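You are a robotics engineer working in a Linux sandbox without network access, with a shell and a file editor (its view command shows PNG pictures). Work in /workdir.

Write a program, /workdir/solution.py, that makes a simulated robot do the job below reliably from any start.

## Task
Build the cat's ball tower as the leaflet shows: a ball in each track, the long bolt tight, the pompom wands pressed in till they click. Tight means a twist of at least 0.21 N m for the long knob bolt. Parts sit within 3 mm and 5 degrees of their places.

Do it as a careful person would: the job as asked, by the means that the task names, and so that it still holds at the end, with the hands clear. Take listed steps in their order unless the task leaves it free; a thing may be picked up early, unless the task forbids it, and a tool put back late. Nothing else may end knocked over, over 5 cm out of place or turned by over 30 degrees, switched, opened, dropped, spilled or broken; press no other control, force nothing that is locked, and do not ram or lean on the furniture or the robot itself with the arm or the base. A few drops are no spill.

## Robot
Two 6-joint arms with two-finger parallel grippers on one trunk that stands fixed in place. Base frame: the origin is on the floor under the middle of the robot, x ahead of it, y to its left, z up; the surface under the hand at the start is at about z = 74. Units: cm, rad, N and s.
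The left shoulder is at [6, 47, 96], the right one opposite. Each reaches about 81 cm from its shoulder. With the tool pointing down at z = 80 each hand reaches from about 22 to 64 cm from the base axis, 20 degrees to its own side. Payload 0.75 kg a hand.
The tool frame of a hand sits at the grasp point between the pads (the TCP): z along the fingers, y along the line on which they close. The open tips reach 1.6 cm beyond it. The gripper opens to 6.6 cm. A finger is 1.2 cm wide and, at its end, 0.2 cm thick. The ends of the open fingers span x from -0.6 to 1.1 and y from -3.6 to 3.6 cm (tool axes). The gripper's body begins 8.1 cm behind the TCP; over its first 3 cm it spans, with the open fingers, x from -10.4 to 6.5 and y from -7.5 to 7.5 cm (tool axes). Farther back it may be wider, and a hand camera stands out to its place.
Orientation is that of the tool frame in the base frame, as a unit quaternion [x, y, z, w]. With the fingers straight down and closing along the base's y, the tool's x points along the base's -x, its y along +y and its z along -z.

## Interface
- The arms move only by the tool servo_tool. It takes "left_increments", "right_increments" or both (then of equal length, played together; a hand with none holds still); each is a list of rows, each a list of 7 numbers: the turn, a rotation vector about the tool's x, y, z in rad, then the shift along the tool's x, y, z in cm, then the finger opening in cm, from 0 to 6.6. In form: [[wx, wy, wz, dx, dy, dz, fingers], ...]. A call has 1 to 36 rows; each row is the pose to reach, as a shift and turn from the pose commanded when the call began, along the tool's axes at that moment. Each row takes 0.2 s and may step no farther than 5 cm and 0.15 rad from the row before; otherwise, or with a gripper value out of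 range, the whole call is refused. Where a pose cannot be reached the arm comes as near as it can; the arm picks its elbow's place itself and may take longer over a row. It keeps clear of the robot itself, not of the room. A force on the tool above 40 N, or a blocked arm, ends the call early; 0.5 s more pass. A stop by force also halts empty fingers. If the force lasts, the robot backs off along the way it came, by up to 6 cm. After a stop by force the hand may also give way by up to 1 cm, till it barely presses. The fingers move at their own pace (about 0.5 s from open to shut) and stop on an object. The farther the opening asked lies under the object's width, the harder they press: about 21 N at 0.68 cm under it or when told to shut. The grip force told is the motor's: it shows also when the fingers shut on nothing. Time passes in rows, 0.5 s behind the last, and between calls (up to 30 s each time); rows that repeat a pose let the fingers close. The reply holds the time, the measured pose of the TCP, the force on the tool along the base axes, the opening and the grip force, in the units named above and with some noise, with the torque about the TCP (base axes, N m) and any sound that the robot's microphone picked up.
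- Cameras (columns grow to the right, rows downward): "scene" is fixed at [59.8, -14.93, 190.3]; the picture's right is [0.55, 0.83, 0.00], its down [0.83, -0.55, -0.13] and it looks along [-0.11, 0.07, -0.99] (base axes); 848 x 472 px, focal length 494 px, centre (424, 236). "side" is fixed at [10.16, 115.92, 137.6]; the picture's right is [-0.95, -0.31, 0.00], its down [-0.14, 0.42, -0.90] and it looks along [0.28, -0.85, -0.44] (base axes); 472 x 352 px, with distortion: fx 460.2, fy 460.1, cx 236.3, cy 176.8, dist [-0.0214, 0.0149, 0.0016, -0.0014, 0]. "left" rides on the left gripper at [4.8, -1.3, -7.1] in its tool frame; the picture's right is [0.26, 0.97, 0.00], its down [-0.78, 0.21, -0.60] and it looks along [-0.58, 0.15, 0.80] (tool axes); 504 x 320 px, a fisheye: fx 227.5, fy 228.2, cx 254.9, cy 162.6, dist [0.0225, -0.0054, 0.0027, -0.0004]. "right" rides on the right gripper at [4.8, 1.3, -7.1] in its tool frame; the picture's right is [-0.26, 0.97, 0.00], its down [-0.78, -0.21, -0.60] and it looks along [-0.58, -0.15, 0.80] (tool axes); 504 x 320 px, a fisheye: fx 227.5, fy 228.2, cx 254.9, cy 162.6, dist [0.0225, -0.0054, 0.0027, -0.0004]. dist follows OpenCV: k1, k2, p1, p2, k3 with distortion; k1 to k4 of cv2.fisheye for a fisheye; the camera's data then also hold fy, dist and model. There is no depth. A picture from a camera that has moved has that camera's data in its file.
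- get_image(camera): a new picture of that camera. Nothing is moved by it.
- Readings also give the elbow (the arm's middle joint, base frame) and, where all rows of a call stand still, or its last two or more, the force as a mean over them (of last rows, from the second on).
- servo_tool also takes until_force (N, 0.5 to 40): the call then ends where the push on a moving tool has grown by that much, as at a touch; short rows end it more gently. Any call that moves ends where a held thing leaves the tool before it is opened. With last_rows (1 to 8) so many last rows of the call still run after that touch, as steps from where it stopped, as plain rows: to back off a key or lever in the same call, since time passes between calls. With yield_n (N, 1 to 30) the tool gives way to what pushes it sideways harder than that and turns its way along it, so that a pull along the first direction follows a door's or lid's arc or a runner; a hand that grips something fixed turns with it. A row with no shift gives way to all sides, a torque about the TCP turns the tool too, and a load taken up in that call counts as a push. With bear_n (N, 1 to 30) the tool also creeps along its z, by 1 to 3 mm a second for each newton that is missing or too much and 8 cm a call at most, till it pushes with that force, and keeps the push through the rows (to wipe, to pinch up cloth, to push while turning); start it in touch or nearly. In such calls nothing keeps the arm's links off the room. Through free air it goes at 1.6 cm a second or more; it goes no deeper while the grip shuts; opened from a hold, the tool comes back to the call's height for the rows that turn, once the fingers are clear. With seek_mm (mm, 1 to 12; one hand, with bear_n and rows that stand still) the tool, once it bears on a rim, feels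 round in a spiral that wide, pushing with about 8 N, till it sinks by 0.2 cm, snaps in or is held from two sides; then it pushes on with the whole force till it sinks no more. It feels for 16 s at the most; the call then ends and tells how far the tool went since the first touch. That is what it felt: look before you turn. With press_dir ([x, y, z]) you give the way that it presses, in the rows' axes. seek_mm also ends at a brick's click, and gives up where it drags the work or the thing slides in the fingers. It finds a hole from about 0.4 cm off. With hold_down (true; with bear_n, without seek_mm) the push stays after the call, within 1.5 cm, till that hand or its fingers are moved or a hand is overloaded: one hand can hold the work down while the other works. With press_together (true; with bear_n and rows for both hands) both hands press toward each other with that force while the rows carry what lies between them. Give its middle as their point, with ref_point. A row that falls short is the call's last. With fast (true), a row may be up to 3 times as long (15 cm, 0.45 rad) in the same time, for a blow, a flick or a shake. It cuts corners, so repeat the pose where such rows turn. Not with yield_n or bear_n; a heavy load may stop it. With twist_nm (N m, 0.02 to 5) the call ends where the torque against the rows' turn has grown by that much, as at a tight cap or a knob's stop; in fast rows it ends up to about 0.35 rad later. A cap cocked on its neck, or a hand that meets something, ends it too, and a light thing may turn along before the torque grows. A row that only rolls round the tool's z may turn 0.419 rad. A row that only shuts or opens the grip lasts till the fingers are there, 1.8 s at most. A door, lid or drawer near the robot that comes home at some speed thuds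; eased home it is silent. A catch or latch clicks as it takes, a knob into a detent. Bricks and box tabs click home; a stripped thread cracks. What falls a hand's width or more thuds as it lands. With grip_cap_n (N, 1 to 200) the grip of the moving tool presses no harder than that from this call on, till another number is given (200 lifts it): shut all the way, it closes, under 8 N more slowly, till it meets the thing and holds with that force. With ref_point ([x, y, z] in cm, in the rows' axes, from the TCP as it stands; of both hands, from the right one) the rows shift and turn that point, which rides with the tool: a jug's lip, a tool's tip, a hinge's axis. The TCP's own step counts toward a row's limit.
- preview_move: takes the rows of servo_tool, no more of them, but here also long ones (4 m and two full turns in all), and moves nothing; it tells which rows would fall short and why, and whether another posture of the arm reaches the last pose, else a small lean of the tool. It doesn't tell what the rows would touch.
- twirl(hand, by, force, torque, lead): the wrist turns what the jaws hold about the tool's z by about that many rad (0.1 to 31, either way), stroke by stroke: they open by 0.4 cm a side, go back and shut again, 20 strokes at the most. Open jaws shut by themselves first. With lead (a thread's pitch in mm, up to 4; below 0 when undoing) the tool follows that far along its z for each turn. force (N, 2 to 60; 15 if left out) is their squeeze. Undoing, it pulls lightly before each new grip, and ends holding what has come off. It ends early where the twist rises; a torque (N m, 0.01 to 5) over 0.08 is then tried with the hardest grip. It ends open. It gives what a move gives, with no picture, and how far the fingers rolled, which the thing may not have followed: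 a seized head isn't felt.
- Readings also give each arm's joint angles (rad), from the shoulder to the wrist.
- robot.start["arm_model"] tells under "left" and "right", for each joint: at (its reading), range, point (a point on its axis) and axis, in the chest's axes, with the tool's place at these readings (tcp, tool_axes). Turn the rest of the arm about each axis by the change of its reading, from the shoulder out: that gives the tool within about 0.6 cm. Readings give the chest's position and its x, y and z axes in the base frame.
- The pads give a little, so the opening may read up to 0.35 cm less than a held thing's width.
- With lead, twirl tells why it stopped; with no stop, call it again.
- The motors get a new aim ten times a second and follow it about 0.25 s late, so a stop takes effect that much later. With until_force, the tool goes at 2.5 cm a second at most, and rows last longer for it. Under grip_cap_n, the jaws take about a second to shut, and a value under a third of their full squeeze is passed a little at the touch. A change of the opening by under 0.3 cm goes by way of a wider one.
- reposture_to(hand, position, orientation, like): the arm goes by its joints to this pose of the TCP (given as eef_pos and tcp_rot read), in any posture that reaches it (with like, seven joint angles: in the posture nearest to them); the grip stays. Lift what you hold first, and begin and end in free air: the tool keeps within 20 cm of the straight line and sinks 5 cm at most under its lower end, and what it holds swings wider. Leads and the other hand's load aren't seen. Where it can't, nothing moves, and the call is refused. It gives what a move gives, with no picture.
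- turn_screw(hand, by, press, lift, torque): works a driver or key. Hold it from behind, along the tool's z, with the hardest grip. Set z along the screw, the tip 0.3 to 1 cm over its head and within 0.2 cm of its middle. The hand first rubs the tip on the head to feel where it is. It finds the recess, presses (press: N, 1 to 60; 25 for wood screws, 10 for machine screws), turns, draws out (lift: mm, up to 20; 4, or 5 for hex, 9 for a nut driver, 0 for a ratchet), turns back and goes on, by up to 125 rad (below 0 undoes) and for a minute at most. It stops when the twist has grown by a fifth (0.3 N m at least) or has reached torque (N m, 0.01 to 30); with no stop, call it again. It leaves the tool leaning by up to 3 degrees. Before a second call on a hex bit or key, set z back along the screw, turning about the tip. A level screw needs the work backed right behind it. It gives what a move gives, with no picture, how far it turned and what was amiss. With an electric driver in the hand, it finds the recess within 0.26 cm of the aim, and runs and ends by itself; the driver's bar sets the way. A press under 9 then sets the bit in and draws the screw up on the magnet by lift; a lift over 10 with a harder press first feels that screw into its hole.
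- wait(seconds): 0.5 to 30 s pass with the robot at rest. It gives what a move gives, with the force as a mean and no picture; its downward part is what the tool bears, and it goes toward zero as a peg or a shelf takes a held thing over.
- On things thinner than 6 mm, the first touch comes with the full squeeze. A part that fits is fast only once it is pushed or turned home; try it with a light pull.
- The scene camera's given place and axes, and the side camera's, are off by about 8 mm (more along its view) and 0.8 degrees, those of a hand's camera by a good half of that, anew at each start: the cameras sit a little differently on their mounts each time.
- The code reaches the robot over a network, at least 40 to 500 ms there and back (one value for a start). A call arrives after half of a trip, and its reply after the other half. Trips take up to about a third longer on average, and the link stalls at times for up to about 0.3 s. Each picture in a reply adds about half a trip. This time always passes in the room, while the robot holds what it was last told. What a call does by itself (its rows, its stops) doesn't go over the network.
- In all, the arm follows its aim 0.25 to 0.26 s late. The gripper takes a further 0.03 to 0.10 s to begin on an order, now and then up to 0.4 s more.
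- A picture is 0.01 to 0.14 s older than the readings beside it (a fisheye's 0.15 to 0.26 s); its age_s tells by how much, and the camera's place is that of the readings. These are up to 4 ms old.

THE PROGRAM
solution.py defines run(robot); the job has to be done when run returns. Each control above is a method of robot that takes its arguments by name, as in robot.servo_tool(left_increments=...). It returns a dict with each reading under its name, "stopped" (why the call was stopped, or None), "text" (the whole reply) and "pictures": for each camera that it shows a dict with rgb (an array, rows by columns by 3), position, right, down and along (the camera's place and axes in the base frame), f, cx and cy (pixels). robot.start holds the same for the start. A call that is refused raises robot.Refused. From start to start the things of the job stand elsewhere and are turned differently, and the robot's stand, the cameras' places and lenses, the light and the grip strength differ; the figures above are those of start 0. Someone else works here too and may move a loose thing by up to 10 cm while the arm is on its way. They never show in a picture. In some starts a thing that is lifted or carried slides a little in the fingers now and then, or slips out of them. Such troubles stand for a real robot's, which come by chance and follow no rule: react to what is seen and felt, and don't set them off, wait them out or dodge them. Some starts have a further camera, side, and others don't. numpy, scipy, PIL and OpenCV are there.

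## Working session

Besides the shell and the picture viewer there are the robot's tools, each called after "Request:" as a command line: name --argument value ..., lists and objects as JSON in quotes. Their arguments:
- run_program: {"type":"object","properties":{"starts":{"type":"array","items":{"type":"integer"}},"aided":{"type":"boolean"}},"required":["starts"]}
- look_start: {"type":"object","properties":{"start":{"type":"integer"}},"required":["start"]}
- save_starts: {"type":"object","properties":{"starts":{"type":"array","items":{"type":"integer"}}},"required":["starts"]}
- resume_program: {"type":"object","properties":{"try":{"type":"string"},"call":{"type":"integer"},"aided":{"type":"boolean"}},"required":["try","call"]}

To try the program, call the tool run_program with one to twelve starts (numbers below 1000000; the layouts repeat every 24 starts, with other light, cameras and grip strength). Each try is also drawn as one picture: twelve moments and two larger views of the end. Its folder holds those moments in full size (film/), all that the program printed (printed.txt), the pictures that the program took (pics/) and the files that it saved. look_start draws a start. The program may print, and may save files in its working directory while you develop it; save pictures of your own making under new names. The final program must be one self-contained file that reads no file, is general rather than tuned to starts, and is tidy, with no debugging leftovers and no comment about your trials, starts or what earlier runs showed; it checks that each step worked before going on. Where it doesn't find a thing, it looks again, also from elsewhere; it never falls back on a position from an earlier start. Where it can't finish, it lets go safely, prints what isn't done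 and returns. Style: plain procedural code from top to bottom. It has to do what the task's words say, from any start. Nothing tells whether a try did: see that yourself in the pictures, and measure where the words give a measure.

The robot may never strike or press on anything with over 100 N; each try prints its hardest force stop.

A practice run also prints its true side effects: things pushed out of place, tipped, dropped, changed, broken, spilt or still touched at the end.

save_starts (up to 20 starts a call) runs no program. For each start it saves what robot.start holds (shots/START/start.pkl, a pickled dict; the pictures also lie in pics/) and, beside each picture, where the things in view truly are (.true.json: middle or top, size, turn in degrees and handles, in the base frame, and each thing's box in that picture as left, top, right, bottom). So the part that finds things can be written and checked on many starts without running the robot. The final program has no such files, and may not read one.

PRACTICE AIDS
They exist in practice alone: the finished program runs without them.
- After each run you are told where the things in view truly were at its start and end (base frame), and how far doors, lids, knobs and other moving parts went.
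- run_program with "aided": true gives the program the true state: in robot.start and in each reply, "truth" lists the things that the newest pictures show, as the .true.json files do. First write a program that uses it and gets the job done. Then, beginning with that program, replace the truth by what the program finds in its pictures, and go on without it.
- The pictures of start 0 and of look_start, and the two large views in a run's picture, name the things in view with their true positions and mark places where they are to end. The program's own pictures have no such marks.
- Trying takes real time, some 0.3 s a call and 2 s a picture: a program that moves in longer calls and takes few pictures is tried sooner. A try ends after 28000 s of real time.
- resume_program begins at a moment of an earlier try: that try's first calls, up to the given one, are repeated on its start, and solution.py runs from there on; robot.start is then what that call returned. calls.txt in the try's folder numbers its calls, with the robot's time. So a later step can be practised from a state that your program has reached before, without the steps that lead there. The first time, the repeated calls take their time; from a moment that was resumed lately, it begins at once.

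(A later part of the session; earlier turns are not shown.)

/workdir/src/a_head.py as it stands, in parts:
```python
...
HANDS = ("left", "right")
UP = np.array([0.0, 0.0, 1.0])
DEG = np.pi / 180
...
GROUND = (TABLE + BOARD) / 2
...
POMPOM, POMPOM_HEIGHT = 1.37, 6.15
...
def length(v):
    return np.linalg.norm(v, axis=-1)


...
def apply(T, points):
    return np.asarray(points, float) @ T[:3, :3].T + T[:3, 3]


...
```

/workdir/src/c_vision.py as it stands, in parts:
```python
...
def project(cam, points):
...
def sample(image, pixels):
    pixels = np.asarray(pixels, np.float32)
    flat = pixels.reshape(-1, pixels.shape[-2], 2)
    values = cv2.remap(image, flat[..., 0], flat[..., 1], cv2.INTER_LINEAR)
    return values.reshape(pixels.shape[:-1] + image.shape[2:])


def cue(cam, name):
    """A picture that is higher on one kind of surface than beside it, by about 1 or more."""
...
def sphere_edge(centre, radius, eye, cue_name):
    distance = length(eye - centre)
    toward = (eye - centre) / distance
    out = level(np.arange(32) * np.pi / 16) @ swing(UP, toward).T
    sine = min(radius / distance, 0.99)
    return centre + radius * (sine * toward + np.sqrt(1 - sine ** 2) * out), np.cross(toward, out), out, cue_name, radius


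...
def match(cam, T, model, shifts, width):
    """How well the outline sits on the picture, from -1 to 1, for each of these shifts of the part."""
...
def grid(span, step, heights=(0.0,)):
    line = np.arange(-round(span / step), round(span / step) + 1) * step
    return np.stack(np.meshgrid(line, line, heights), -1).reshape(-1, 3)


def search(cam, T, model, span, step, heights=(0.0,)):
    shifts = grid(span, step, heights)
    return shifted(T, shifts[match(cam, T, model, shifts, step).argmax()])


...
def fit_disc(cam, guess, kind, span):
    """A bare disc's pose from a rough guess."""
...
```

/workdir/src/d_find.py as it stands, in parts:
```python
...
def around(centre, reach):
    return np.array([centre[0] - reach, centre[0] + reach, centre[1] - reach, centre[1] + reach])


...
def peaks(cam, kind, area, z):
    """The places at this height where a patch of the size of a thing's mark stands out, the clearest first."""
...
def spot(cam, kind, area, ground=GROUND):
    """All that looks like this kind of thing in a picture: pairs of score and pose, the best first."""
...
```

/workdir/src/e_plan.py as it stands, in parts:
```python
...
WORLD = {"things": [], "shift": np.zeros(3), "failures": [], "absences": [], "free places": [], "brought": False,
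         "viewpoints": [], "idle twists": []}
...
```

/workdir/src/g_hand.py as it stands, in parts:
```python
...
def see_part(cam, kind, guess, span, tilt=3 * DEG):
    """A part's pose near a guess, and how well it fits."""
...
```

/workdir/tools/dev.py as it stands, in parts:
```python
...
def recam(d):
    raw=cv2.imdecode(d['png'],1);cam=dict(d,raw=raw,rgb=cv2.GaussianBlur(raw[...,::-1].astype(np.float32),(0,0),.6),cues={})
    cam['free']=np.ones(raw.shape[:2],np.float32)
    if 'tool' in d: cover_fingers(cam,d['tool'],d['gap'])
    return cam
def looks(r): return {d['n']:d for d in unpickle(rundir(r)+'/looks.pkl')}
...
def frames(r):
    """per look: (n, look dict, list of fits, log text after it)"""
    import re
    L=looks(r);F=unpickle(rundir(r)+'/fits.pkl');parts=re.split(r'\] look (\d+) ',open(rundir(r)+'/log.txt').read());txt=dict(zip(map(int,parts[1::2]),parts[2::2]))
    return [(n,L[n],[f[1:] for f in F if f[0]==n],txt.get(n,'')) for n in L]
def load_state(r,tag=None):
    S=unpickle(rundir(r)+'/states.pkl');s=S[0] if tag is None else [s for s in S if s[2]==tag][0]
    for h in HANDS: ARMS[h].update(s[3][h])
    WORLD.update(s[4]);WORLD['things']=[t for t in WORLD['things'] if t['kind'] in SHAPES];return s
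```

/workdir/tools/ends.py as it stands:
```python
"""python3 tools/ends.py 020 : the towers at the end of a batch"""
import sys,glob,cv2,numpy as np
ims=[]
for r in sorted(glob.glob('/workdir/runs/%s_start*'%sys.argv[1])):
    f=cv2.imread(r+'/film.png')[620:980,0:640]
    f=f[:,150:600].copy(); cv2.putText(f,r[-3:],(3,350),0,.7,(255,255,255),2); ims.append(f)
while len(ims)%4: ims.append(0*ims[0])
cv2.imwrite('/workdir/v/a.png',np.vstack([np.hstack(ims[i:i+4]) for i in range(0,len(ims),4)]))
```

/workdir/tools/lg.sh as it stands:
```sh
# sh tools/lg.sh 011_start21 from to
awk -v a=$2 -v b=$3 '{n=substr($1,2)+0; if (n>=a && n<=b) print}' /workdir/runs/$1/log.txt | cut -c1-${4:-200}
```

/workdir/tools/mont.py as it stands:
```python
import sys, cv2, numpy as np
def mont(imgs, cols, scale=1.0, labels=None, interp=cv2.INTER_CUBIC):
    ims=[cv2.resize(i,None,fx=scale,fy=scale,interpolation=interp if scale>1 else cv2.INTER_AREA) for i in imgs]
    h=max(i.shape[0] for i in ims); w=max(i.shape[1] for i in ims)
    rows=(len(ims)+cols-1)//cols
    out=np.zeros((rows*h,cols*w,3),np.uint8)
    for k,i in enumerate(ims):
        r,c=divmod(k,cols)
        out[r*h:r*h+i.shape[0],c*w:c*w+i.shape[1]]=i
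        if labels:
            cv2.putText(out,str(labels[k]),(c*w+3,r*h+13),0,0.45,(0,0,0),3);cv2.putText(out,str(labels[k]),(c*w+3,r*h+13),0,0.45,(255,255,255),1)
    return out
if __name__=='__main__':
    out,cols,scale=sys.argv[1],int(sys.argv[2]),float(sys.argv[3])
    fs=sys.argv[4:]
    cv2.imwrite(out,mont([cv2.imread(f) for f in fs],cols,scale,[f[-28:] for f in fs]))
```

View /workdir/v/a.png

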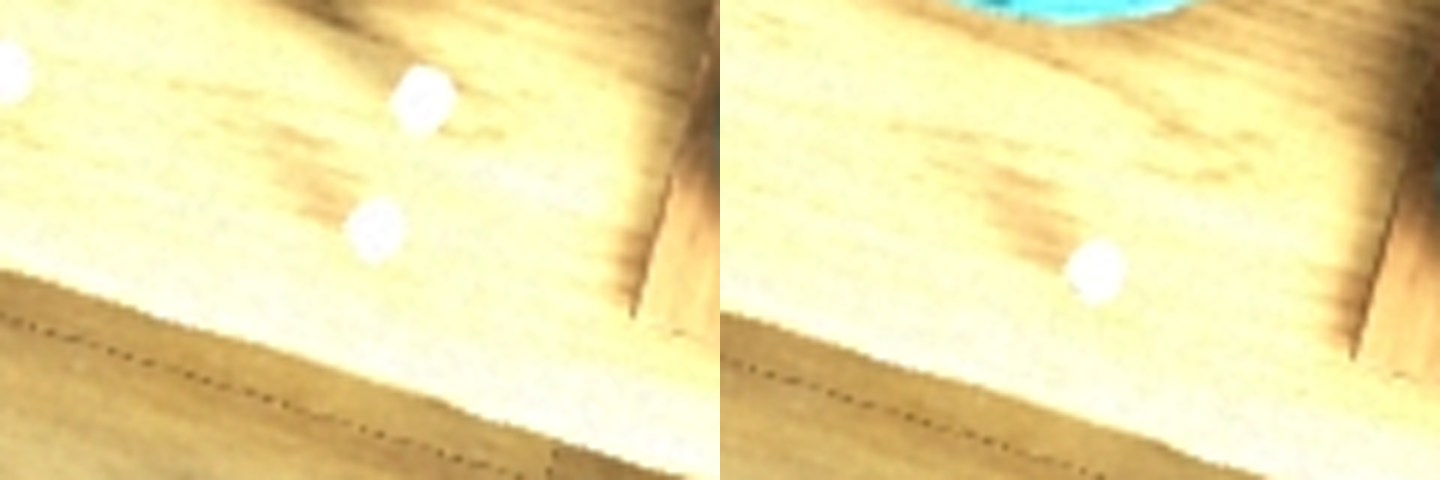

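```bash
cd /workdir; grep -H TROUBLE runs/021_start*/log.txt | grep -v start184 | sed 's/runs.021_start//; s/.log.txt//' | cut -c1-120; for d in runs/021_start*; do echo $d $(stat -c %y $d/solution.py $d/log.txt $d/film.png | cut -c12-19) $(tail -1 $d/log.txt); done; python3 tools/ends.py 021; nproc; grep -n -A14 "^SHAPES" src/a_head.py; grep -n -A6 "^WORLD" src/a_head.py
```

```text
168:[155 250s] TROUBLE the wide has gone from under the hand 
168:[171 276s] TROUBLE a part slipped out of the fingers 
168:[631 995s] TROUBLE the bolt does not come to sit well in a hand 
169:[458 691s] TROUBLE the post is not where it was seen 
169:[464 706s] TROUBLE the post is not where it was seen 
172:[273 373s] TROUBLE the wide does not go into its place 
172:[971 1458s] TROUBLE the wand does not come to sit well in a hand 
172:[978 1475s] TROUBLE the wand has gone from under the hand 
172:[986 1495s] TROUBLE the wand has gone from under the hand 
172:[996 1516s] TROUBLE the wand has gone from under the hand 
172:[1004 1536s] TROUBLE the wand has gone from under the hand 
172:[1012 1555s] TROUBLE the wand has gone from under the hand 
172:[1020 1575s] TROUBLE the wand has gone from under the hand 
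172:[1028 1594s] TROUBLE the wand has gone from under the hand 
177:[558 993s] TROUBLE a part slipped out of the fingers 
177:[617 1109s] TROUBLE the bolt does not come to sit well in a hand 
181:[33 75s] TROUBLE the fingers missed the bolt 
182:[588 920s] TROUBLE the bolt does not come to sit well in a hand 
183:[354 563s] TROUBLE a part slipped out of the fingers 
183:[640 1054s] TROUBLE the bolt does not come to sit well in a hand 
183:[671 1112s] TROUBLE the bolt is not to be seen over the tower 
183:[677 1132s] TROUBLE the tower is not where it was 
185:[30 65s] TROUBLE a part slipped out of the fingers 
185:[597 998s] TROUBLE the roof has gone from under the hand 
185:[661 1116s] TROUBLE the bolt does not come to sit well in a hand 
185:[933 1606s] TROUBLE the wand does not come to sit well in a hand 
188:[413 690s] TROUBLE the post has gone from under the hand 
188:[434 741s] TROUBLE the post does not come to sit well in a hand 
189:[189 313s] TROUBLE the wide is not where it was seen 
189:[196 327s] TROUBLE the wide is not where it was seen 
runs/021_start168 16:54:43 17:59:21 00:00:00 [902 1436s] STATE end
runs/021_start169 16:53:18 17:59:05 00:00:00 [883 1365s] STATE end
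runs/021_start172 16:52:05 18:11:19 00:00:00 [1070 1662s] STATE end
runs/021_start175 16:52:04 18:14:16 00:00:00 [853 1604s] STATE end
runs/021_start177 16:53:19 18:08:09 00:00:00 [938 1670s] STATE end
runs/021_start181 16:52:05 18:07:20 00:00:00 [920 1641s] STATE end
runs/021_start182 16:54:38 18:01:28 00:00:00 [900 1417s] STATE end
runs/021_start183 16:54:47 18:09:18 00:00:00 [981 1662s] STATE end
runs/021_start184 16:53:22 17:39:20 00:00:00 [674 1173s] STATE end
runs/021_start185 16:52:05 18:08:00 00:00:00 [970 1666s] STATE end
runs/021_start188 16:54:41 18:03:00 00:00:00 [866 1468s] STATE end
runs/021_start189 16:53:16 18:03:04 00:00:00 [986 1539s] STATE end
2
23:SHAPES = {
24-    "base": [(11.8, -2.8, 0.0)],
25-    "wide": [(10.0, -2.0, 0.0)],
26-    "narrow": [(8.6, -2.0, 0.0)],
27-    "roof": [(7.0, -2.2, 0.0), (1.5, 0.0, 1.4)],
28-    "post": [(0.51, -2.35, -1.45), (0.81, -1.45, 1.45), (0.51, 1.45, 2.35)],
29-    "ball": [(1.1, -1.8, 1.8), (1.8, -1.1, 1.1)],
30-    "bolt": [(0.27, -18.7, -0.8), (1.5, -0.8, 0.8)],
31-    "wand": [(0.51, -2.05, -1.15), (0.81, -1.15, 1.1), (0.35, 1.1, 4.8), (1.3, 4.8, 7.5)],
32-    "shaft": [(0.28, -18.7, -12.7), (0.28, -12.7, -6.7), (0.28, -6.7, -0.8)],
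33-    "thread": [(0.29, -18.7, -15.8)],
34-    "sunk end": [(0.55, -0.1, 0.3)],
35-    "knob": [(1.5, -0.8, 0.8)],
36-    "tower": [(10.0, 0.0, 5.0), (8.6, 5.0, 10.0), (3.2, 10.0, 14.0)],
37-    "mast": [(2.3, 0.0, 16.0)],
```

View /workdir/v/a.png

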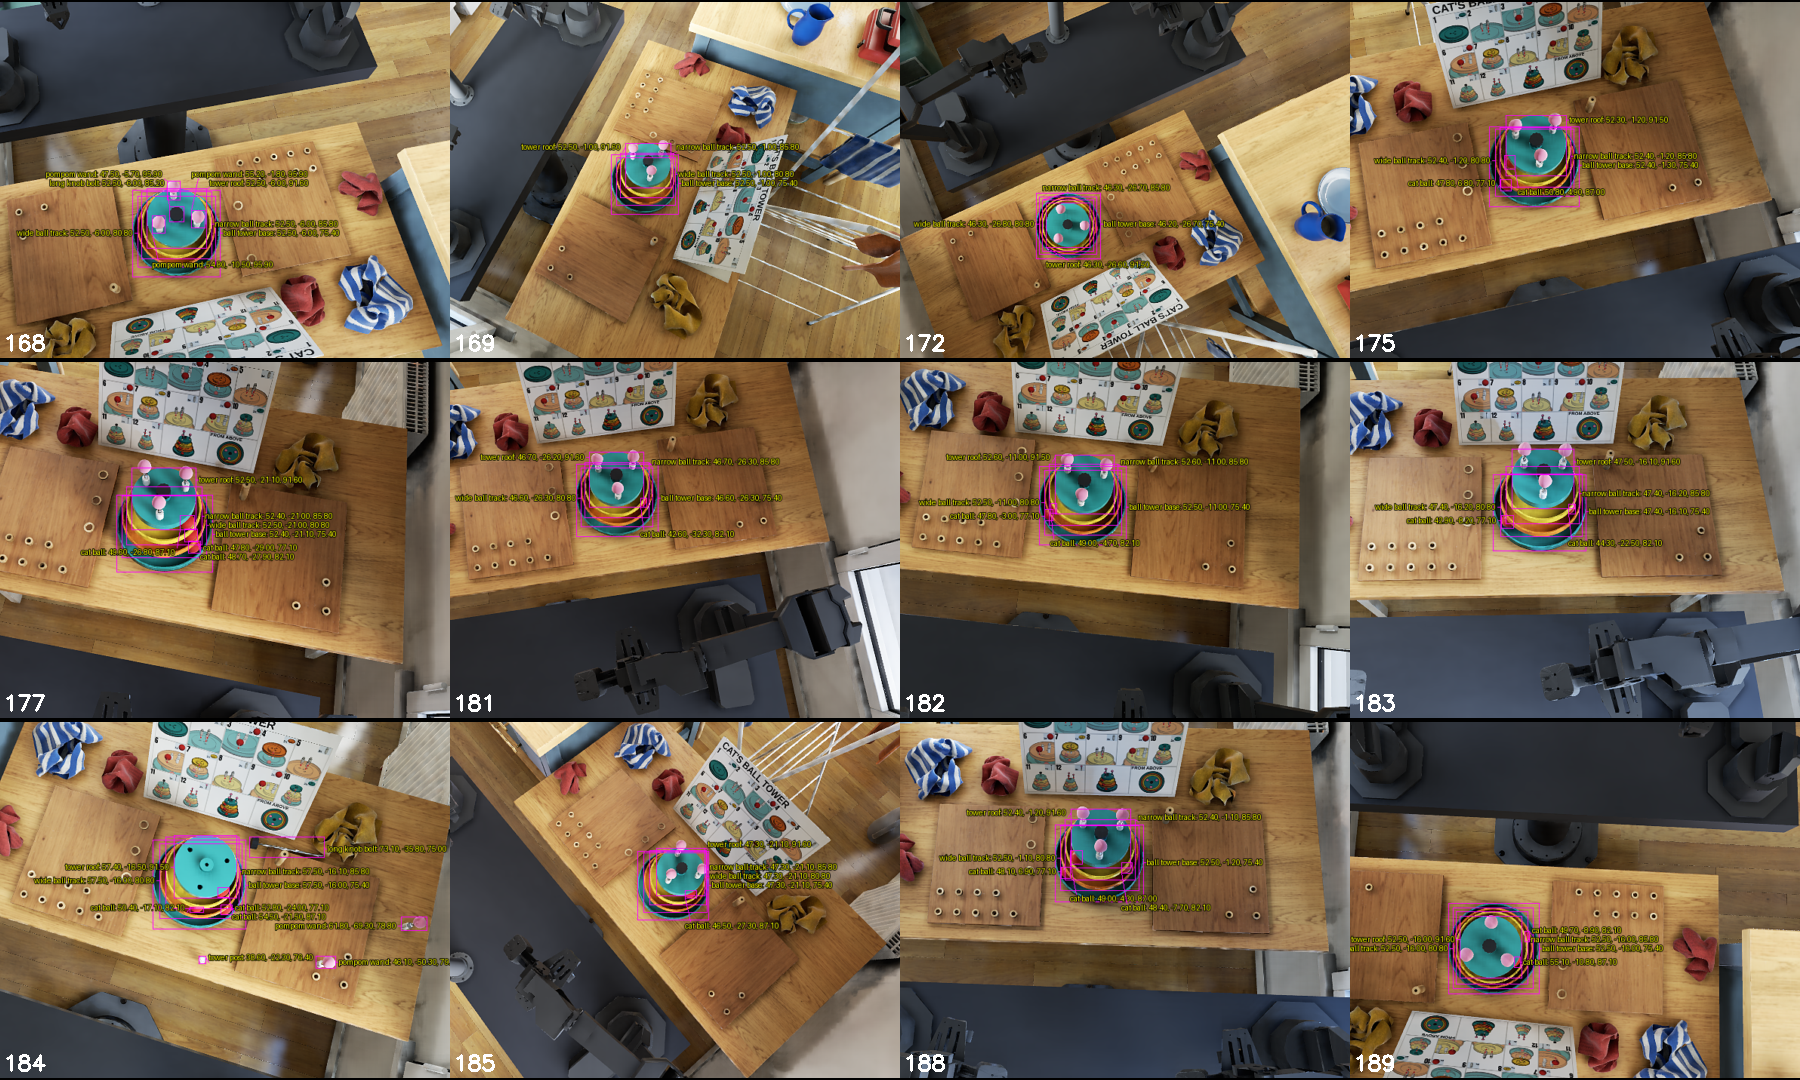

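```bash
cd /workdir; sh tools/lg.sh 021_start172 955 997 170 | grep -v trim; echo ...; sh tools/lg.sh 021_start172 1029 1045 170 | grep -v trim; echo; sh tools/lg.sh 021_start169 455 470 170| grep -v trim; echo; sh tools/lg.sh 021_start189 186 203 170 | grep -v trim
```

```text
[956 1428s] look 237 scene
[956 1428s]   fit tower q 0.9 [ 45.44 -27.07  76.48] axis [0.01 0.   1.  ] 
[956 1428s] survey {'base': [], 'wide': [], 'narrow': [], 'roof': [], 'ball': [], 'wand': [90], 'bolt': [], 'post': []} 0
[956 1428s]   rank [ 58.8  -50.6   75.09] right 22.34 22.34
[956 1428s] pick wand right [ 58.8  -50.6   75.09] 22.34 lean 90.0 z 0.7 lying
[958 1434s] look 238 right
[958 1434s]   fit wand q 0.65 [ 58.4  -49.86  75.16] axis [ 0.99 -0.11 -0.07] [ 0.11 -0.01  0.08  0.9   7.45  5.39]
[958 1434s]   fit wand q 0.65 [ 58.4  -49.86  75.16] axis [ 0.99 -0.11 -0.07] [-0.39  0.74  0.08  0.9   7.45  5.39]
[958 1434s]   fit wand q 0.71 [ 58.3  -49.92  75.79] axis [ 0.99 -0.1  -0.14] [-0.08 -0.02  0.22  1.21 11.71  0.15]
[958 1434s]   fit wand q 0.36 [ 64.82 -39.03  75.08] axis [ 0.2  -0.98  0.08] [ 0.08 -0.67 -0.09 -0.89 -0.11  0.9 ]
[958 1434s] cups 0 22.41 0.7
[960 1436s] look 239 right
[960 1436s]   fit wand q 0.84 [ 58.95 -49.6   75.72] axis [ 0.99 -0.08 -0.12] [ 0.65  0.32 -0.07 -0.06 -0.82  0.7 ]
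[962 1438s] look 240 right
[962 1438s]   fit wand q 0.9 [ 59.38 -49.62  75.62] axis [ 0.99 -0.07 -0.1 ] [ 0.43 -0.02 -0.1  -0.09 -1.2   0.59]
[965 1442s] gap wand 1.44
[967 1444s] look 241 right
[967 1444s]   fit wand q 0.85 [ 59.55 -49.55  81.36] axis [ 0.99 -0.06 -0.11] [-0.22 -0.05  0.32  0.18  1.49  0.79]
[967 1444s]   grip [-0.25 -0.05  0.95] [-0.96  0.01  0.28]
[967 1444s] set down -42.02 [ 36.3  -46.95  76.48]
[971 1458s] TROUBLE the wand does not come to sit well in a hand 
[974 1466s] look 242 scene
[974 1466s]   fit tower q 0.9 [ 45.19 -26.73  76.48] axis [0.01 0.   1.  ] 
[974 1466s] survey {'base': [], 'wide': [], 'narrow': [], 'roof': [], 'ball': [], 'wand': [90], 'bolt': [], 'post': []} 0
[974 1466s] pick wand right [ 34.21 -46.97  75.24] 5.34 lean 46.0 z 0.55 lying
[976 1473s] look 243 right
[976 1473s]   fit wand q 0.84 [ 31.8  -46.36  75.83] axis [ 0.17 -0.98  0.08] [ 0.09 -0.14  0.58 -0.88  0.04  9.05]
[976 1473s]   fit wand q 0.84 [ 31.8  -46.36  75.83] axis [ 0.17 -0.98  0.08] [-2.41  0.61  0.58 -0.88  0.04  9.05]
[976 1473s] cups 0 5.05 0.55
[978 1475s] look 244 right
[978 1475s]   fit wand q 0.23 [ 31.55 -46.48  75.61] axis [ 0.18 -0.98  0.09] [-0.25 -0.12 -0.22 -0.16 -0.02  0.9 ]
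[978 1475s] TROUBLE the wand has gone from under the hand 
[982 1485s] look 245 scene
[982 1485s]   fit tower q 0.9 [ 43.98 -26.43  76.48] axis [0.01 0.   1.  ] 
[982 1485s] survey {'base': [], 'wide': [], 'narrow': [], 'roof': [], 'ball': [], 'wand': [90], 'bolt': [], 'post': []} 0
[982 1485s] pick wand right [ 33.   -46.67  75.25] 12.65 lean 46.0 z 0.55 lying
[984 1492s] look 246 right
[984 1492s]   fit wand q 0.79 [ 31.98 -46.62  75.87] axis [ 0.17 -0.98  0.08] [ 0.23 -0.2   0.63 -0.75  0.06  9.15]
[984 1492s]   fit wand q 0.79 [ 31.98 -46.62  75.87] axis [ 0.17 -0.98  0.08] [-1.02  0.05  0.63 -0.75  0.06  9.15]
[984 1492s] cups 0 6.83 0.55
[986 1495s] look 247 right
[986 1495s]   fit wand q 0.29 [ 32.86 -46.63  75.73] axis [ 0.16 -0.98  0.08] [ 0.88 -0.01 -0.15  0.01 -0.   -0.32]
[986 1495s] TROUBLE the wand has gone from under the hand 
[990 1504s] look 248 scene
[990 1504s]   fit tower q 0.9 [ 43.47 -26.4   76.48] axis [0.01 0.01 1.  ] 
[990 1504s] survey {'base': [], 'wide': [], 'narrow': [], 'roof': [], 'ball': [], 'wand': [90], 'bolt': [], 'post': []} 0
[990 1504s] pick wand right [ 32.49 -46.64  75.25] 20.19 lean 52.0 z 0.55 lying
[992 1512s] look 249 right
[992 1512s]   fit wand q 0.84 [ 32.2  -46.65  75.75] axis [ 0.17 -0.98  0.08] [ 0.21 -0.26  0.5  -0.82  0.05  9.11]
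[992 1512s]   fit wand q 0.84 [ 32.2  -46.65  75.75] axis [ 0.17 -0.98  0.08] [-0.29 -0.01  0.5  -0.82  0.05  9.11]
[992 1512s] cups 0 7.95 0.55
[994 1514s] look 250 right
[994 1514s]   fit wand q 0.86 [ 31.88 -45.86  75.56] axis [ 0.16 -0.99  0.07] [-0.07  0.03 -0.19  0.71  0.11 -0.64]
[994 1514s]   fit wand q 0.86 [ 31.88 -45.86  75.56] axis [ 0.16 -0.99  0.07] [-0.32  0.78 -0.19  0.71  0.11 -0.64]
[996 1516s] look 251 right
[996 1516s]   fit wand q 0.21 [ 31.45 -45.95  75.58] axis [ 0.17 -0.98  0.07] [-0.43 -0.08  0.02 -0.1  -0.01  0.91]
[996 1516s] TROUBLE the wand has gone from under the hand 
...
[1032 1604s] look 264 scene
[1032 1604s]   fit tower q 0.9 [ 42.87 -25.67  76.48] axis [0.01 0.   1.  ] 
[1032 1604s] survey {'base': [], 'wide': [], 'narrow': [], 'roof': [], 'ball': [], 'wand': [90], 'bolt': [], 'post': []} 0
[1032 1604s] pick wand right [ 31.89 -45.91  75.24] 45.05 lean 52.0 z 0.55 lying
[1034 1611s] look 265 right
[1034 1611s]   fit wand q 0.87 [ 31.97 -45.35  75.38] axis [ 0.15 -0.99  0.07] [ 0.09  0.06  0.14 -0.03  0.14  8.35]
[1034 1611s]   fit wand q 0.87 [ 31.97 -45.35  75.38] axis [ 0.15 -0.99  0.07] [ 0.09  0.56  0.14 -0.03  0.14  8.35]
[1034 1611s] cups 0 10.02 0.55
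[1036 1613s] look 266 right
[1036 1613s]   fit wand q 0.84 [ 32.57 -46.78  75.74] axis [ 0.17 -0.98  0.09] [ 0.09 -0.17  0.36 -1.07 -0.17  1.22]
[1036 1613s]   fit wand q 0.84 [ 32.57 -46.78  75.74] axis [ 0.17 -0.98  0.09] [ 0.59 -1.42  0.36 -1.07 -0.17  1.22]
[1038 1616s] look 267 right
[1038 1616s]   fit wand q 0.82 [ 33.18 -46.67  75.5 ] axis [ 0.18 -0.98  0.08] [ 0.61  0.11 -0.25  0.38  0.07  0.46]
[1040 1618s] look 268 right
[1040 1618s]   fit wand q 0.72 [ 33.45 -46.61  75.22] axis [ 0.21 -0.98  0.07] [ 0.27  0.06 -0.27  0.47  0.11  1.4 ]
[1044 1622s] gap wand 1.44

[456 684s] look 123 scene
[456 684s]   fit tower q 0.87 [52.35 -1.01 76.74] axis [-0.01 -0.01  1.  ] 
[456 684s] survey {'base': [], 'wide': [], 'narrow': [], 'roof': [92], 'ball': [90], 'wand': [92, 91, 89], 'bolt': [86], 'post': [73]} 2
[456 684s] pick post right [ 63.39 -20.05  76.81] 5.1 lean 23.0 z 0.8 
[458 691s] look 124 right
[458 691s]   fit post q 0.33 [ 63.8  -19.24  77.22] axis [-0.02  0.02  1.  ] [ 0.4   0.06  0.41 -0.96 -0.97  0.  ]
[458 691s]   fit post q 0.33 [ 63.8  -19.24  77.22] axis [-0.02  0.02  1.  ] [ 0.4   0.81  0.41 -0.96 -0.97  0.  ]
[458 691s] TROUBLE the post is not where it was seen 
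[462 699s] look 125 scene
[462 699s]   fit tower q 0.87 [52.36 -1.01 76.74] axis [-0.01 -0.01  1.  ] 
[462 699s] survey {'base': [], 'wide': [], 'narrow': [], 'roof': [93], 'ball': [90], 'wand': [91, 91, 89], 'bolt': [86], 'post': [72]} 1
[462 699s] pick post right [ 69.78 -35.27  76.85] 1.11 lean 31.0 z 0.8 
[464 706s] look 126 right
[464 706s]   fit post q 0.28 [ 69.32 -35.39  76.55] axis [ 0.02 -0.02  1.  ] [ 0.04  0.38 -0.29  1.08  1.27 -0.01]
[464 706s]   fit post q 0.28 [ 69.32 -35.39  76.55] axis [ 0.02 -0.02  1.  ] [-0.46 -0.12 -0.29  1.08  1.27 -0.01]
[464 706s]   fit post q 0.35 [ 72.88 -36.5   75.71] axis [ 0.69  0.72 -0.07] [ 0.39  1.01  0.43 -2.78  2.96  3.4 ]
[464 706s]   fit post q 0.33 [ 72.29 -33.49  75.45] axis [-0.58 -0.81  0.04] [-0.12 -0.02  0.13 -1.66  1.19 -0.51]
[464 706s] TROUBLE the post is not where it was seen 
[467 713s] look 127 scene
[467 713s]   fit tower q 0.87 [52.35 -1.01 76.74] axis [-0.01 -0.01  1.  ] 
[467 713s] survey {'base': [], 'wide': [], 'narrow': [], 'roof': [93], 'ball': [90], 'wand': [91, 91, 89], 'bolt': [86], 'post': []} 2
[467 713s] pick post left [52.37 47.36 76.72] 8.52 lean 38.0 z 0.8 
[469 721s] look 128 left
[469 721s]   fit post q 0.82 [52.86 47.44 76.44] axis [0.01 0.   1.  ] [-0.01  0.08 -0.28 -0.22  0.26  0.01]
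[469 721s]   fit post q 0.82 [52.86 47.44 76.44] axis [0.01 0.   1.  ] [ 0.49  0.08 -0.28 -0.22  0.26  0.01]

[186 302s] look 52 scene
[186 302s]   fit tower q 0.84 [ 52.27 -15.12  77.16] axis [0. 0. 1.] 
[186 302s] survey {'base': [], 'wide': [77], 'narrow': [87], 'roof': [94], 'ball': [91, 88], 'wand': [93, 92, 81], 'bolt': [79], 'post': [93, 93, 93, 93, 89, 87]} 1
[186 302s] STATE 4
[187 302s] look 53 scene
[187 302s]   fit tower q 0.83 [ 52.27 -15.13  77.17] axis [0. 0. 1.] 
[187 302s] survey {'base': [], 'wide': [76], 'narrow': [86], 'roof': [94], 'ball': [91, 88], 'wand': [93, 91, 83], 'bolt': [79], 'post': [93, 93, 93, 93, 89, 87]} 0
[187 302s] pick wide left [53.77 17.1  76.64] 5.03 lean 0.0 z -0.85 
[189 313s] look 54 left
[189 313s]   fit wide q 0.37 [53.64 17.73 78.68] axis [ 0.04 -0.05  1.  ] [ -0.13   0.63   2.04   1.86   2.94 -20.78]
[189 313s] TROUBLE the wide is not where it was seen 
[192 318s] look 55 scene
[192 318s]   fit tower q 0.83 [ 52.27 -15.13  77.16] axis [0. 0. 1.] 
[192 318s] survey {'base': [], 'wide': [77], 'narrow': [86], 'roof': [94], 'ball': [91, 88], 'wand': [93, 91, 82], 'bolt': [79], 'post': [93, 93, 93, 93, 89, 88]} 0
[192 318s] pick wide left [53.77 17.1  76.65] 11.34 lean 12.0 z -0.85 
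[194 325s] look 56 left
[194 325s]   fit wide q 0.94 [55.21 16.21 77.2 ] axis [-0.02  0.04  1.  ] [ 1.45 -0.89  0.55 -2.46 -1.51  4.04]
[196 327s] look 57 left
[196 327s]   fit wide q 0.49 [53.46 17.08 78.14] axis [0.05 0.05 1.  ] [-1.75  0.86  0.94 -0.64  4.41 -2.14]
[196 327s] TROUBLE the wide is not where it was seen 
[199 333s] look 58 scene
[199 333s]   fit tower q 0.83 [ 52.99 -15.57  77.17] axis [0. 0. 1.] 
[199 333s] survey {'base': [], 'wide': [76], 'narrow': [87], 'roof': [94], 'ball': [91, 88], 'wand': [93, 91, 82], 'bolt': [80], 'post': [93, 93, 93, 93, 89, 87]} 0
[199 333s] pick wide left [54.49 16.66 76.64] 17.4 lean 12.0 z -0.85 
[201 339s] look 59 left
[201 339s]   fit wide q 0.96 [55.14 16.27 77.61] axis [-0.03  0.03  1.  ] [ 0.65 -0.39  0.97 -1.82 -1.55  3.36]
[203 342s] look 60 left
[203 342s]   fit wide q 0.89 [55.04 16.55 77.59] axis [-0.02  0.02  1.  ] [-0.1   0.28 -0.02  0.25  0.13  0.51]
```

```bash
cd /workdir && cat > tools/t.py <<'E'
from dev import *
import re
for r in sorted(glob.glob('/workdir/runs/02[01]_start*'))+sorted(glob.glob('/workdir/runs/019_start*')):
    txt=open(r+'/log.txt').read()
    if 'gone from under' not in txt and not re.search('(wide|narrow|roof) is not where',txt): continue
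    for n,d,F,t in frames(r):
        if 'gone from under' in t:
            kind,T,q,prior,built=F[-1]
            if kind=='bolt': print(r[-12:],n,kind,q);continue
            cam=recam(d);t0=time.time()
            out=[see_part(cam,kind,prior,s,1.5*DEG) for s in (1.2,1.8)]
            print(r[-12:],n,kind,round(q,2),[(round(q,2),(T-prior)[:3,3]) for T,q in out],round(time.time()-t0,1))
        elif re.search('(wide|narrow|roof) is not where',t):
            kind,T,q,prior,built=F[-1];cam=recam(d)
            T,q2=fit_disc(cam,prior,kind,4.5)
            print(r[-12:],n,'locate',kind,round(q,2),round(q2,2),(T-prior)[:3,3])
E
OMP_NUM_THREADS=1 python3 tools/t.py
```

```text
020_start146 49 wide 0.21 [(0.26, array([-0.76,  0.86,  0.84])), (0.26, array([-0.39,  0.04,  0.12]))] 0.1
021_start168 47 wide 0.19 [(0.3, array([-1.82, -1.39, -0.63])), (0.31, array([-1.48,  1.52, -1.58]))] 0.1
021_start172 244 wand 0.23 [(0.92, array([ 1.33,  0.2 , -0.4 ])), (0.92, array([ 1.33,  0.2 , -0.41]))] 0.1
021_start172 247 wand 0.29 [(0.84, array([ 1.19,  0.08, -0.43])), (0.84, array([ 1.19,  0.08, -0.43]))] 0.1
021_start172 251 wand 0.21 [(0.89, array([ 1.18,  0.21, -0.14])), (0.89, array([ 1.18,  0.21, -0.14]))] 0.1
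021_start172 254 wand 0.23 [(0.9, array([ 1.36, -0.15, -0.26])), (0.9, array([ 1.36, -0.15, -0.26]))] 0.1
021_start172 257 wand 0.24 [(0.88, array([ 1.33, -0.25, -0.19])), (0.88, array([ 1.33, -0.25, -0.19]))] 0.1
021_start172 260 wand 0.22 [(0.88, array([ 1.16,  0.2 , -0.15])), (0.88, array([ 1.16,  0.2 , -0.15]))] 0.1
021_start172 263 wand 0.22 [(0.91, array([ 1.53, -0.2 , -0.21])), (0.91, array([ 1.53, -0.2 , -0.22]))] 0.1
021_start185 168 roof 0.12 [(0.15, array([-0.31, -0.8 , -0.43])), (0.13, array([-0.3 , -0.89, -0.61]))] 0.1
021_start188 124 post 0.25 [(0.25, array([-0.15,  0.84, -0.28])), (0.26, array([0.74, 1.26, 1.1 ]))] 0.2
021_start189 54 locate wide 0.37 0.68 [ 0.66  0.3  -0.04]
021_start189 57 locate wide 0.49 0.62 [-0.68  1.05 -0.72]
019_start127 43 locate wide 0.31 0.31 [ 0.93  3.69 -2.27]
019_start136 111 narrow 0.13 [(0.14, array([ 0.1 , -0.01,  0.2 ])), (0.18, array([-0.83,  1.69,  0.67]))] 0.1
019_start136 181 bolt 0.3978561981116585
019_start137 168 roof 0.14 [(0.15, array([ 0.16, -0.03, -0.08])), (0.15, array([ 0.17, -0.03, -0.07]))] 0.1
019_start140 45 wide 0.22 [(0.2, array([-1.1 ,  0.85, -0.3 ])), (0.27, array([-0.63, -1.6 , -1.65]))] 0.1
019_start141 54 locate wide 0.37 0.57 [-0.19  0.03  0.95]
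```

```bash
cd /workdir && cat > tools/t2.py <<'E'
from dev import *
import dev
fr=frames('021_184')
for n,d,F,t in fr:
    if n in (184,185,186,187,188,189,119,120,134,135):
        cam=recam(d)
        for kind,T,q,prior,built in F:
            if kind=='post': print(n,round(q,2),T[:3,3],sample(cue(cam,"pink"),project(cam,apply(T,np.outer([-1,1],POMPOM_HEIGHT*UP)))),project(cam,apply(T,POMPOM_HEIGHT*UP)))
s=load_state('021_169',12);L=looks('021_169');cam=recam(L[123])
ps=peaks(cam,'post',WORLD['area'],GROUND+2.3);print(len(ps),[ (k,p) for k,p in enumerate(ps) if length(p[:2]-[52.4,47.4])<4])
print([(round(s,2),T[:3,3],round(T[2,2],1)) for s,T in spot(cam,'post',around([52.4,47.4],4))])
t0=time.time();spot(cam,'post',WORLD['area']);print(time.time()-t0)
E
OMP_NUM_THREADS=1 python3 tools/t2.py; grep -n "absences\|failures" src/*.py | cut -c1-170
```

```text
119 0.92 [42.23 31.54 76.33] [-1.63 -1.37] [232.38  90.11]
119 0.92 [42.23 31.54 76.33] [-1.63 -1.37] [232.38  90.11]
120 0.89 [42.33 31.45 76.34] [-1.57 -1.77] [243.17 174.89]
134 0.9 [35.41 17.78 76.29] [-1.68 -1.42] [240.89 120.68]
134 0.9 [35.41 17.78 76.29] [-1.68 -1.42] [240.89 120.68]
135 0.9 [35.46 17.69 76.29] [-1.72 -1.44] [241.72 178.26]
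184 0.42 [ 42.26 -47.73  77.07] [-0.99 -0.93] [333.11 128.52]
184 0.42 [ 42.26 -47.73  77.07] [-0.99 -0.93] [333.11 128.52]
184 0.8 [ 38.8  -49.51  76.95] [-1.56  0.56] [287.56  79.61]
184 0.45 [ 42.47 -47.65  76.63] [-0.42  0.04] [334.65 126.3 ]
185 0.64 [ 38.57 -49.34  77.22] [-1.65  0.69] [255.85 126.11]
185 0.64 [ 38.57 -49.34  77.22] [-1.65  0.69] [255.85 126.11]
185 0.67 [ 38.59 -49.39  77.29] [-1.66  0.72] [254.58 125.73]
186 0.59 [ 38.79 -49.55  77.11] [-1.66  1.5 ] [267.5  186.22]
187 0.56 [ 38.85 -49.65  77.07] [-1.68  1.29] [278.26 275.53]
188 0.68 [ 38.67 -50.03  81.94] [-1.76  1.76] [266.7  274.58]
189 0.59 [ 55.51 -17.03  94.64] [-3.04  0.84] [261.27 271.58]
105 [(2, array([52.42, 48.52, 76.75]))]
[(np.float64(0.94), array([52.37, 47.35, 76.73]), np.float64(1.0))]
0.36953091621398926
src/e_plan.py:4:WORLD = {"things": [], "shift": np.zeros(3), "failures": [], "absences": [], "free places": [], "brought": False,
src/f_map.py:131:    return sorted(found, key=lambda thing: 0.025 * failures_at(thing) + 0.06 * failures_at(thing, "absences") - thing["score"])
src/f_map.py:134:def failures_at(thing, record="failures"):
src/f_map.py:220:        if thing["score"] > 0.45 and not failures_at(thing):
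src/f_map.py:228:            if thing["score"] > CONVINCING[kind] - 0.1 and failures_at(thing) < 2:
src/g_hand.py:152:    ways = [best_grasp(hand, thing, costs, 2 * failures_at(thing)) + (hand,) for hand in HANDS]
src/g_hand.py:167:        turn = -(now + later) / 10 + 30 * (failures_at(thing) > 3)
src/g_hand.py:169:        turn = now - 1.5 * np.clip(later - now, 0, 25) + (1.5 if later > now + 25 else 6) * failures_at(thing)
src/g_hand.py:171:    turn -= 8 * thing["score"] + 30 * on_tower(thing["T"]) * (failures_at(thing) < 2)
src/g_hand.py:181:    chance = 2 * failures_at(thing)
src/g_hand.py:182:    for record in ("failures", "absences"):
src/g_hand.py:196:    WORLD["absences"].pop()
src/g_hand.py:230:    WORLD["failures"].pop()
```

```bash
cd /workdir && cat > tools/t.py <<'E'
from dev import *
import re
def pom(cam,T):
    model=lambda eye:[sphere_edge(POMPOM_HEIGHT*UP,POMPOM,eye,"pink")]
    return match(cam,T,model,grid(0.8,0.2),0.3).max()
runs=sorted(glob.glob('/workdir/runs/02[01]_start*'))[int(sys.argv[1])::2]
P=[];W=[]
for r in runs:
    fr=frames(r)
    for i,(n,d,F,t) in enumerate(fr):
        if d['hand'] in HANDS and i and re.search('pick (post|wand)',fr[i-1][3]):
            F=[f for f in F if f[0] in('post','wand')]
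            if not F: continue
            kind,T,q,prior,built=max(F,key=lambda f:f[2])
            if q<0.55: continue
            cam=recam(d)
            if kind=='post': P.append((round(float(pom(cam,T)),2),r[-12:],n,round(q,2)))
            else:
                T,q=see_part(cam,'post',T,1.0,8*DEG);W.append((round(float(pom(cam,T)),2),round(q,2)))
print(len(P),sorted(P)[::-1][:8]);print('lowest q',sorted(P,key=lambda p:p[3])[:8]);print(sorted(W))
E
(OMP_NUM_THREADS=1 python3 tools/t.py 0 & OMP_NUM_THREADS=1 python3 tools/t.py 1; wait)
```

```text
112 [(0.88, '021_start184', 184, 0.8), (0.69, '020_start152', 9, 0.95), (0.5, '021_start188', 54, 0.87), (0.5, '020_start155', 71, 0.81), (0.45, '021_start184', 61, 0.86), (0.45, '021_start168', 28, 0.86), (0.4, '021_start172', 29, 0.72), (0.38, '020_start152', 81, 0.88)]
lowest q [(0.08, '020_start166', 130, 0.65), (0.07, '020_start159', 62, 0.71), (0.4, '021_start172', 29, 0.72), (0.2, '021_start184', 153, 0.72), (0.22, '021_start177', 9, 0.74), (0.17, '021_start188', 107, 0.74), (0.12, '021_start168', 19, 0.76), (0.2, '021_start184', 158, 0.76)]
[(0.75, 0.79), (0.86, 0.54), (0.87, 0.71), (0.88, 0.54), (0.89, 0.67), (0.9, 0.79), (0.9, 0.8), (0.91, 0.46), (0.91, 0.57), (0.91, 0.58), (0.91, 0.59), (0.91, 0.6), (0.91, 0.62), (0.91, 0.62), (0.91, 0.63), (0.91, 0.63), (0.91, 0.64), (0.91, 0.65), (0.91, 0.65), (0.91, 0.65), (0.91, 0.67), (0.91, 0.67), (0.91, 0.67), (0.91, 0.67), (0.91, 0.67), (0.91, 0.68), (0.91, 0.71), (0.91, 0.71), (0.91, 0.71), (0.91, 0.73), (0.91, 0.73), (0.91, 0.74), (0.91, 0.75), (0.91, 0.76), (0.91, 0.78), (0.91, 0.79), (0.91, 0.81), (0.91, 0.84)]
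108 [(0.63, '020_start147', 88, 0.83), (0.55, '021_start181', 136, 0.88), (0.54, '020_start150', 9, 0.72), (0.53, '020_start167', 79, 0.79), (0.5, '021_start189', 138, 0.9), (0.49, '021_start175', 73, 0.82), (0.49, '020_start167', 18, 0.87), (0.48, '020_start162', 134, 0.81)]
lowest q [(0.15, '020_start162', 78, 0.7), (0.54, '020_start150', 9, 0.72), (0.02, '020_start154', 31, 0.74), (0.15, '020_start162', 60, 0.74), (0.14, '020_start162', 18, 0.75), (0.05, '020_start162', 119, 0.75), (0.48, '020_start162', 69, 0.76), (0.08, '020_start167', 111, 0.76)]
[(0.45, 0.71), (0.75, 0.75), (0.8, 0.67), (0.8, 0.77), (0.82, 0.6), (0.86, 0.82), (0.89, 0.81), (0.9, 0.68), (0.91, 0.59), (0.91, 0.61), (0.91, 0.61), (0.91, 0.61), (0.91, 0.64), (0.91, 0.65), (0.91, 0.66), (0.91, 0.66), (0.91, 0.67), (0.91, 0.67), (0.91, 0.67), (0.91, 0.68), (0.91, 0.68), (0.91, 0.69), (0.91, 0.69), (0.91, 0.69), (0.91, 0.69), (0.91, 0.69), (0.91, 0.7), (0.91, 0.71), (0.91, 0.71), (0.91, 0.73), (0.91, 0.74), (0.91, 0.76), (0.91, 0.78), (0.91, 0.79), (0.91, 0.8), (0.91, 0.8), (0.91, 0.8)]
```

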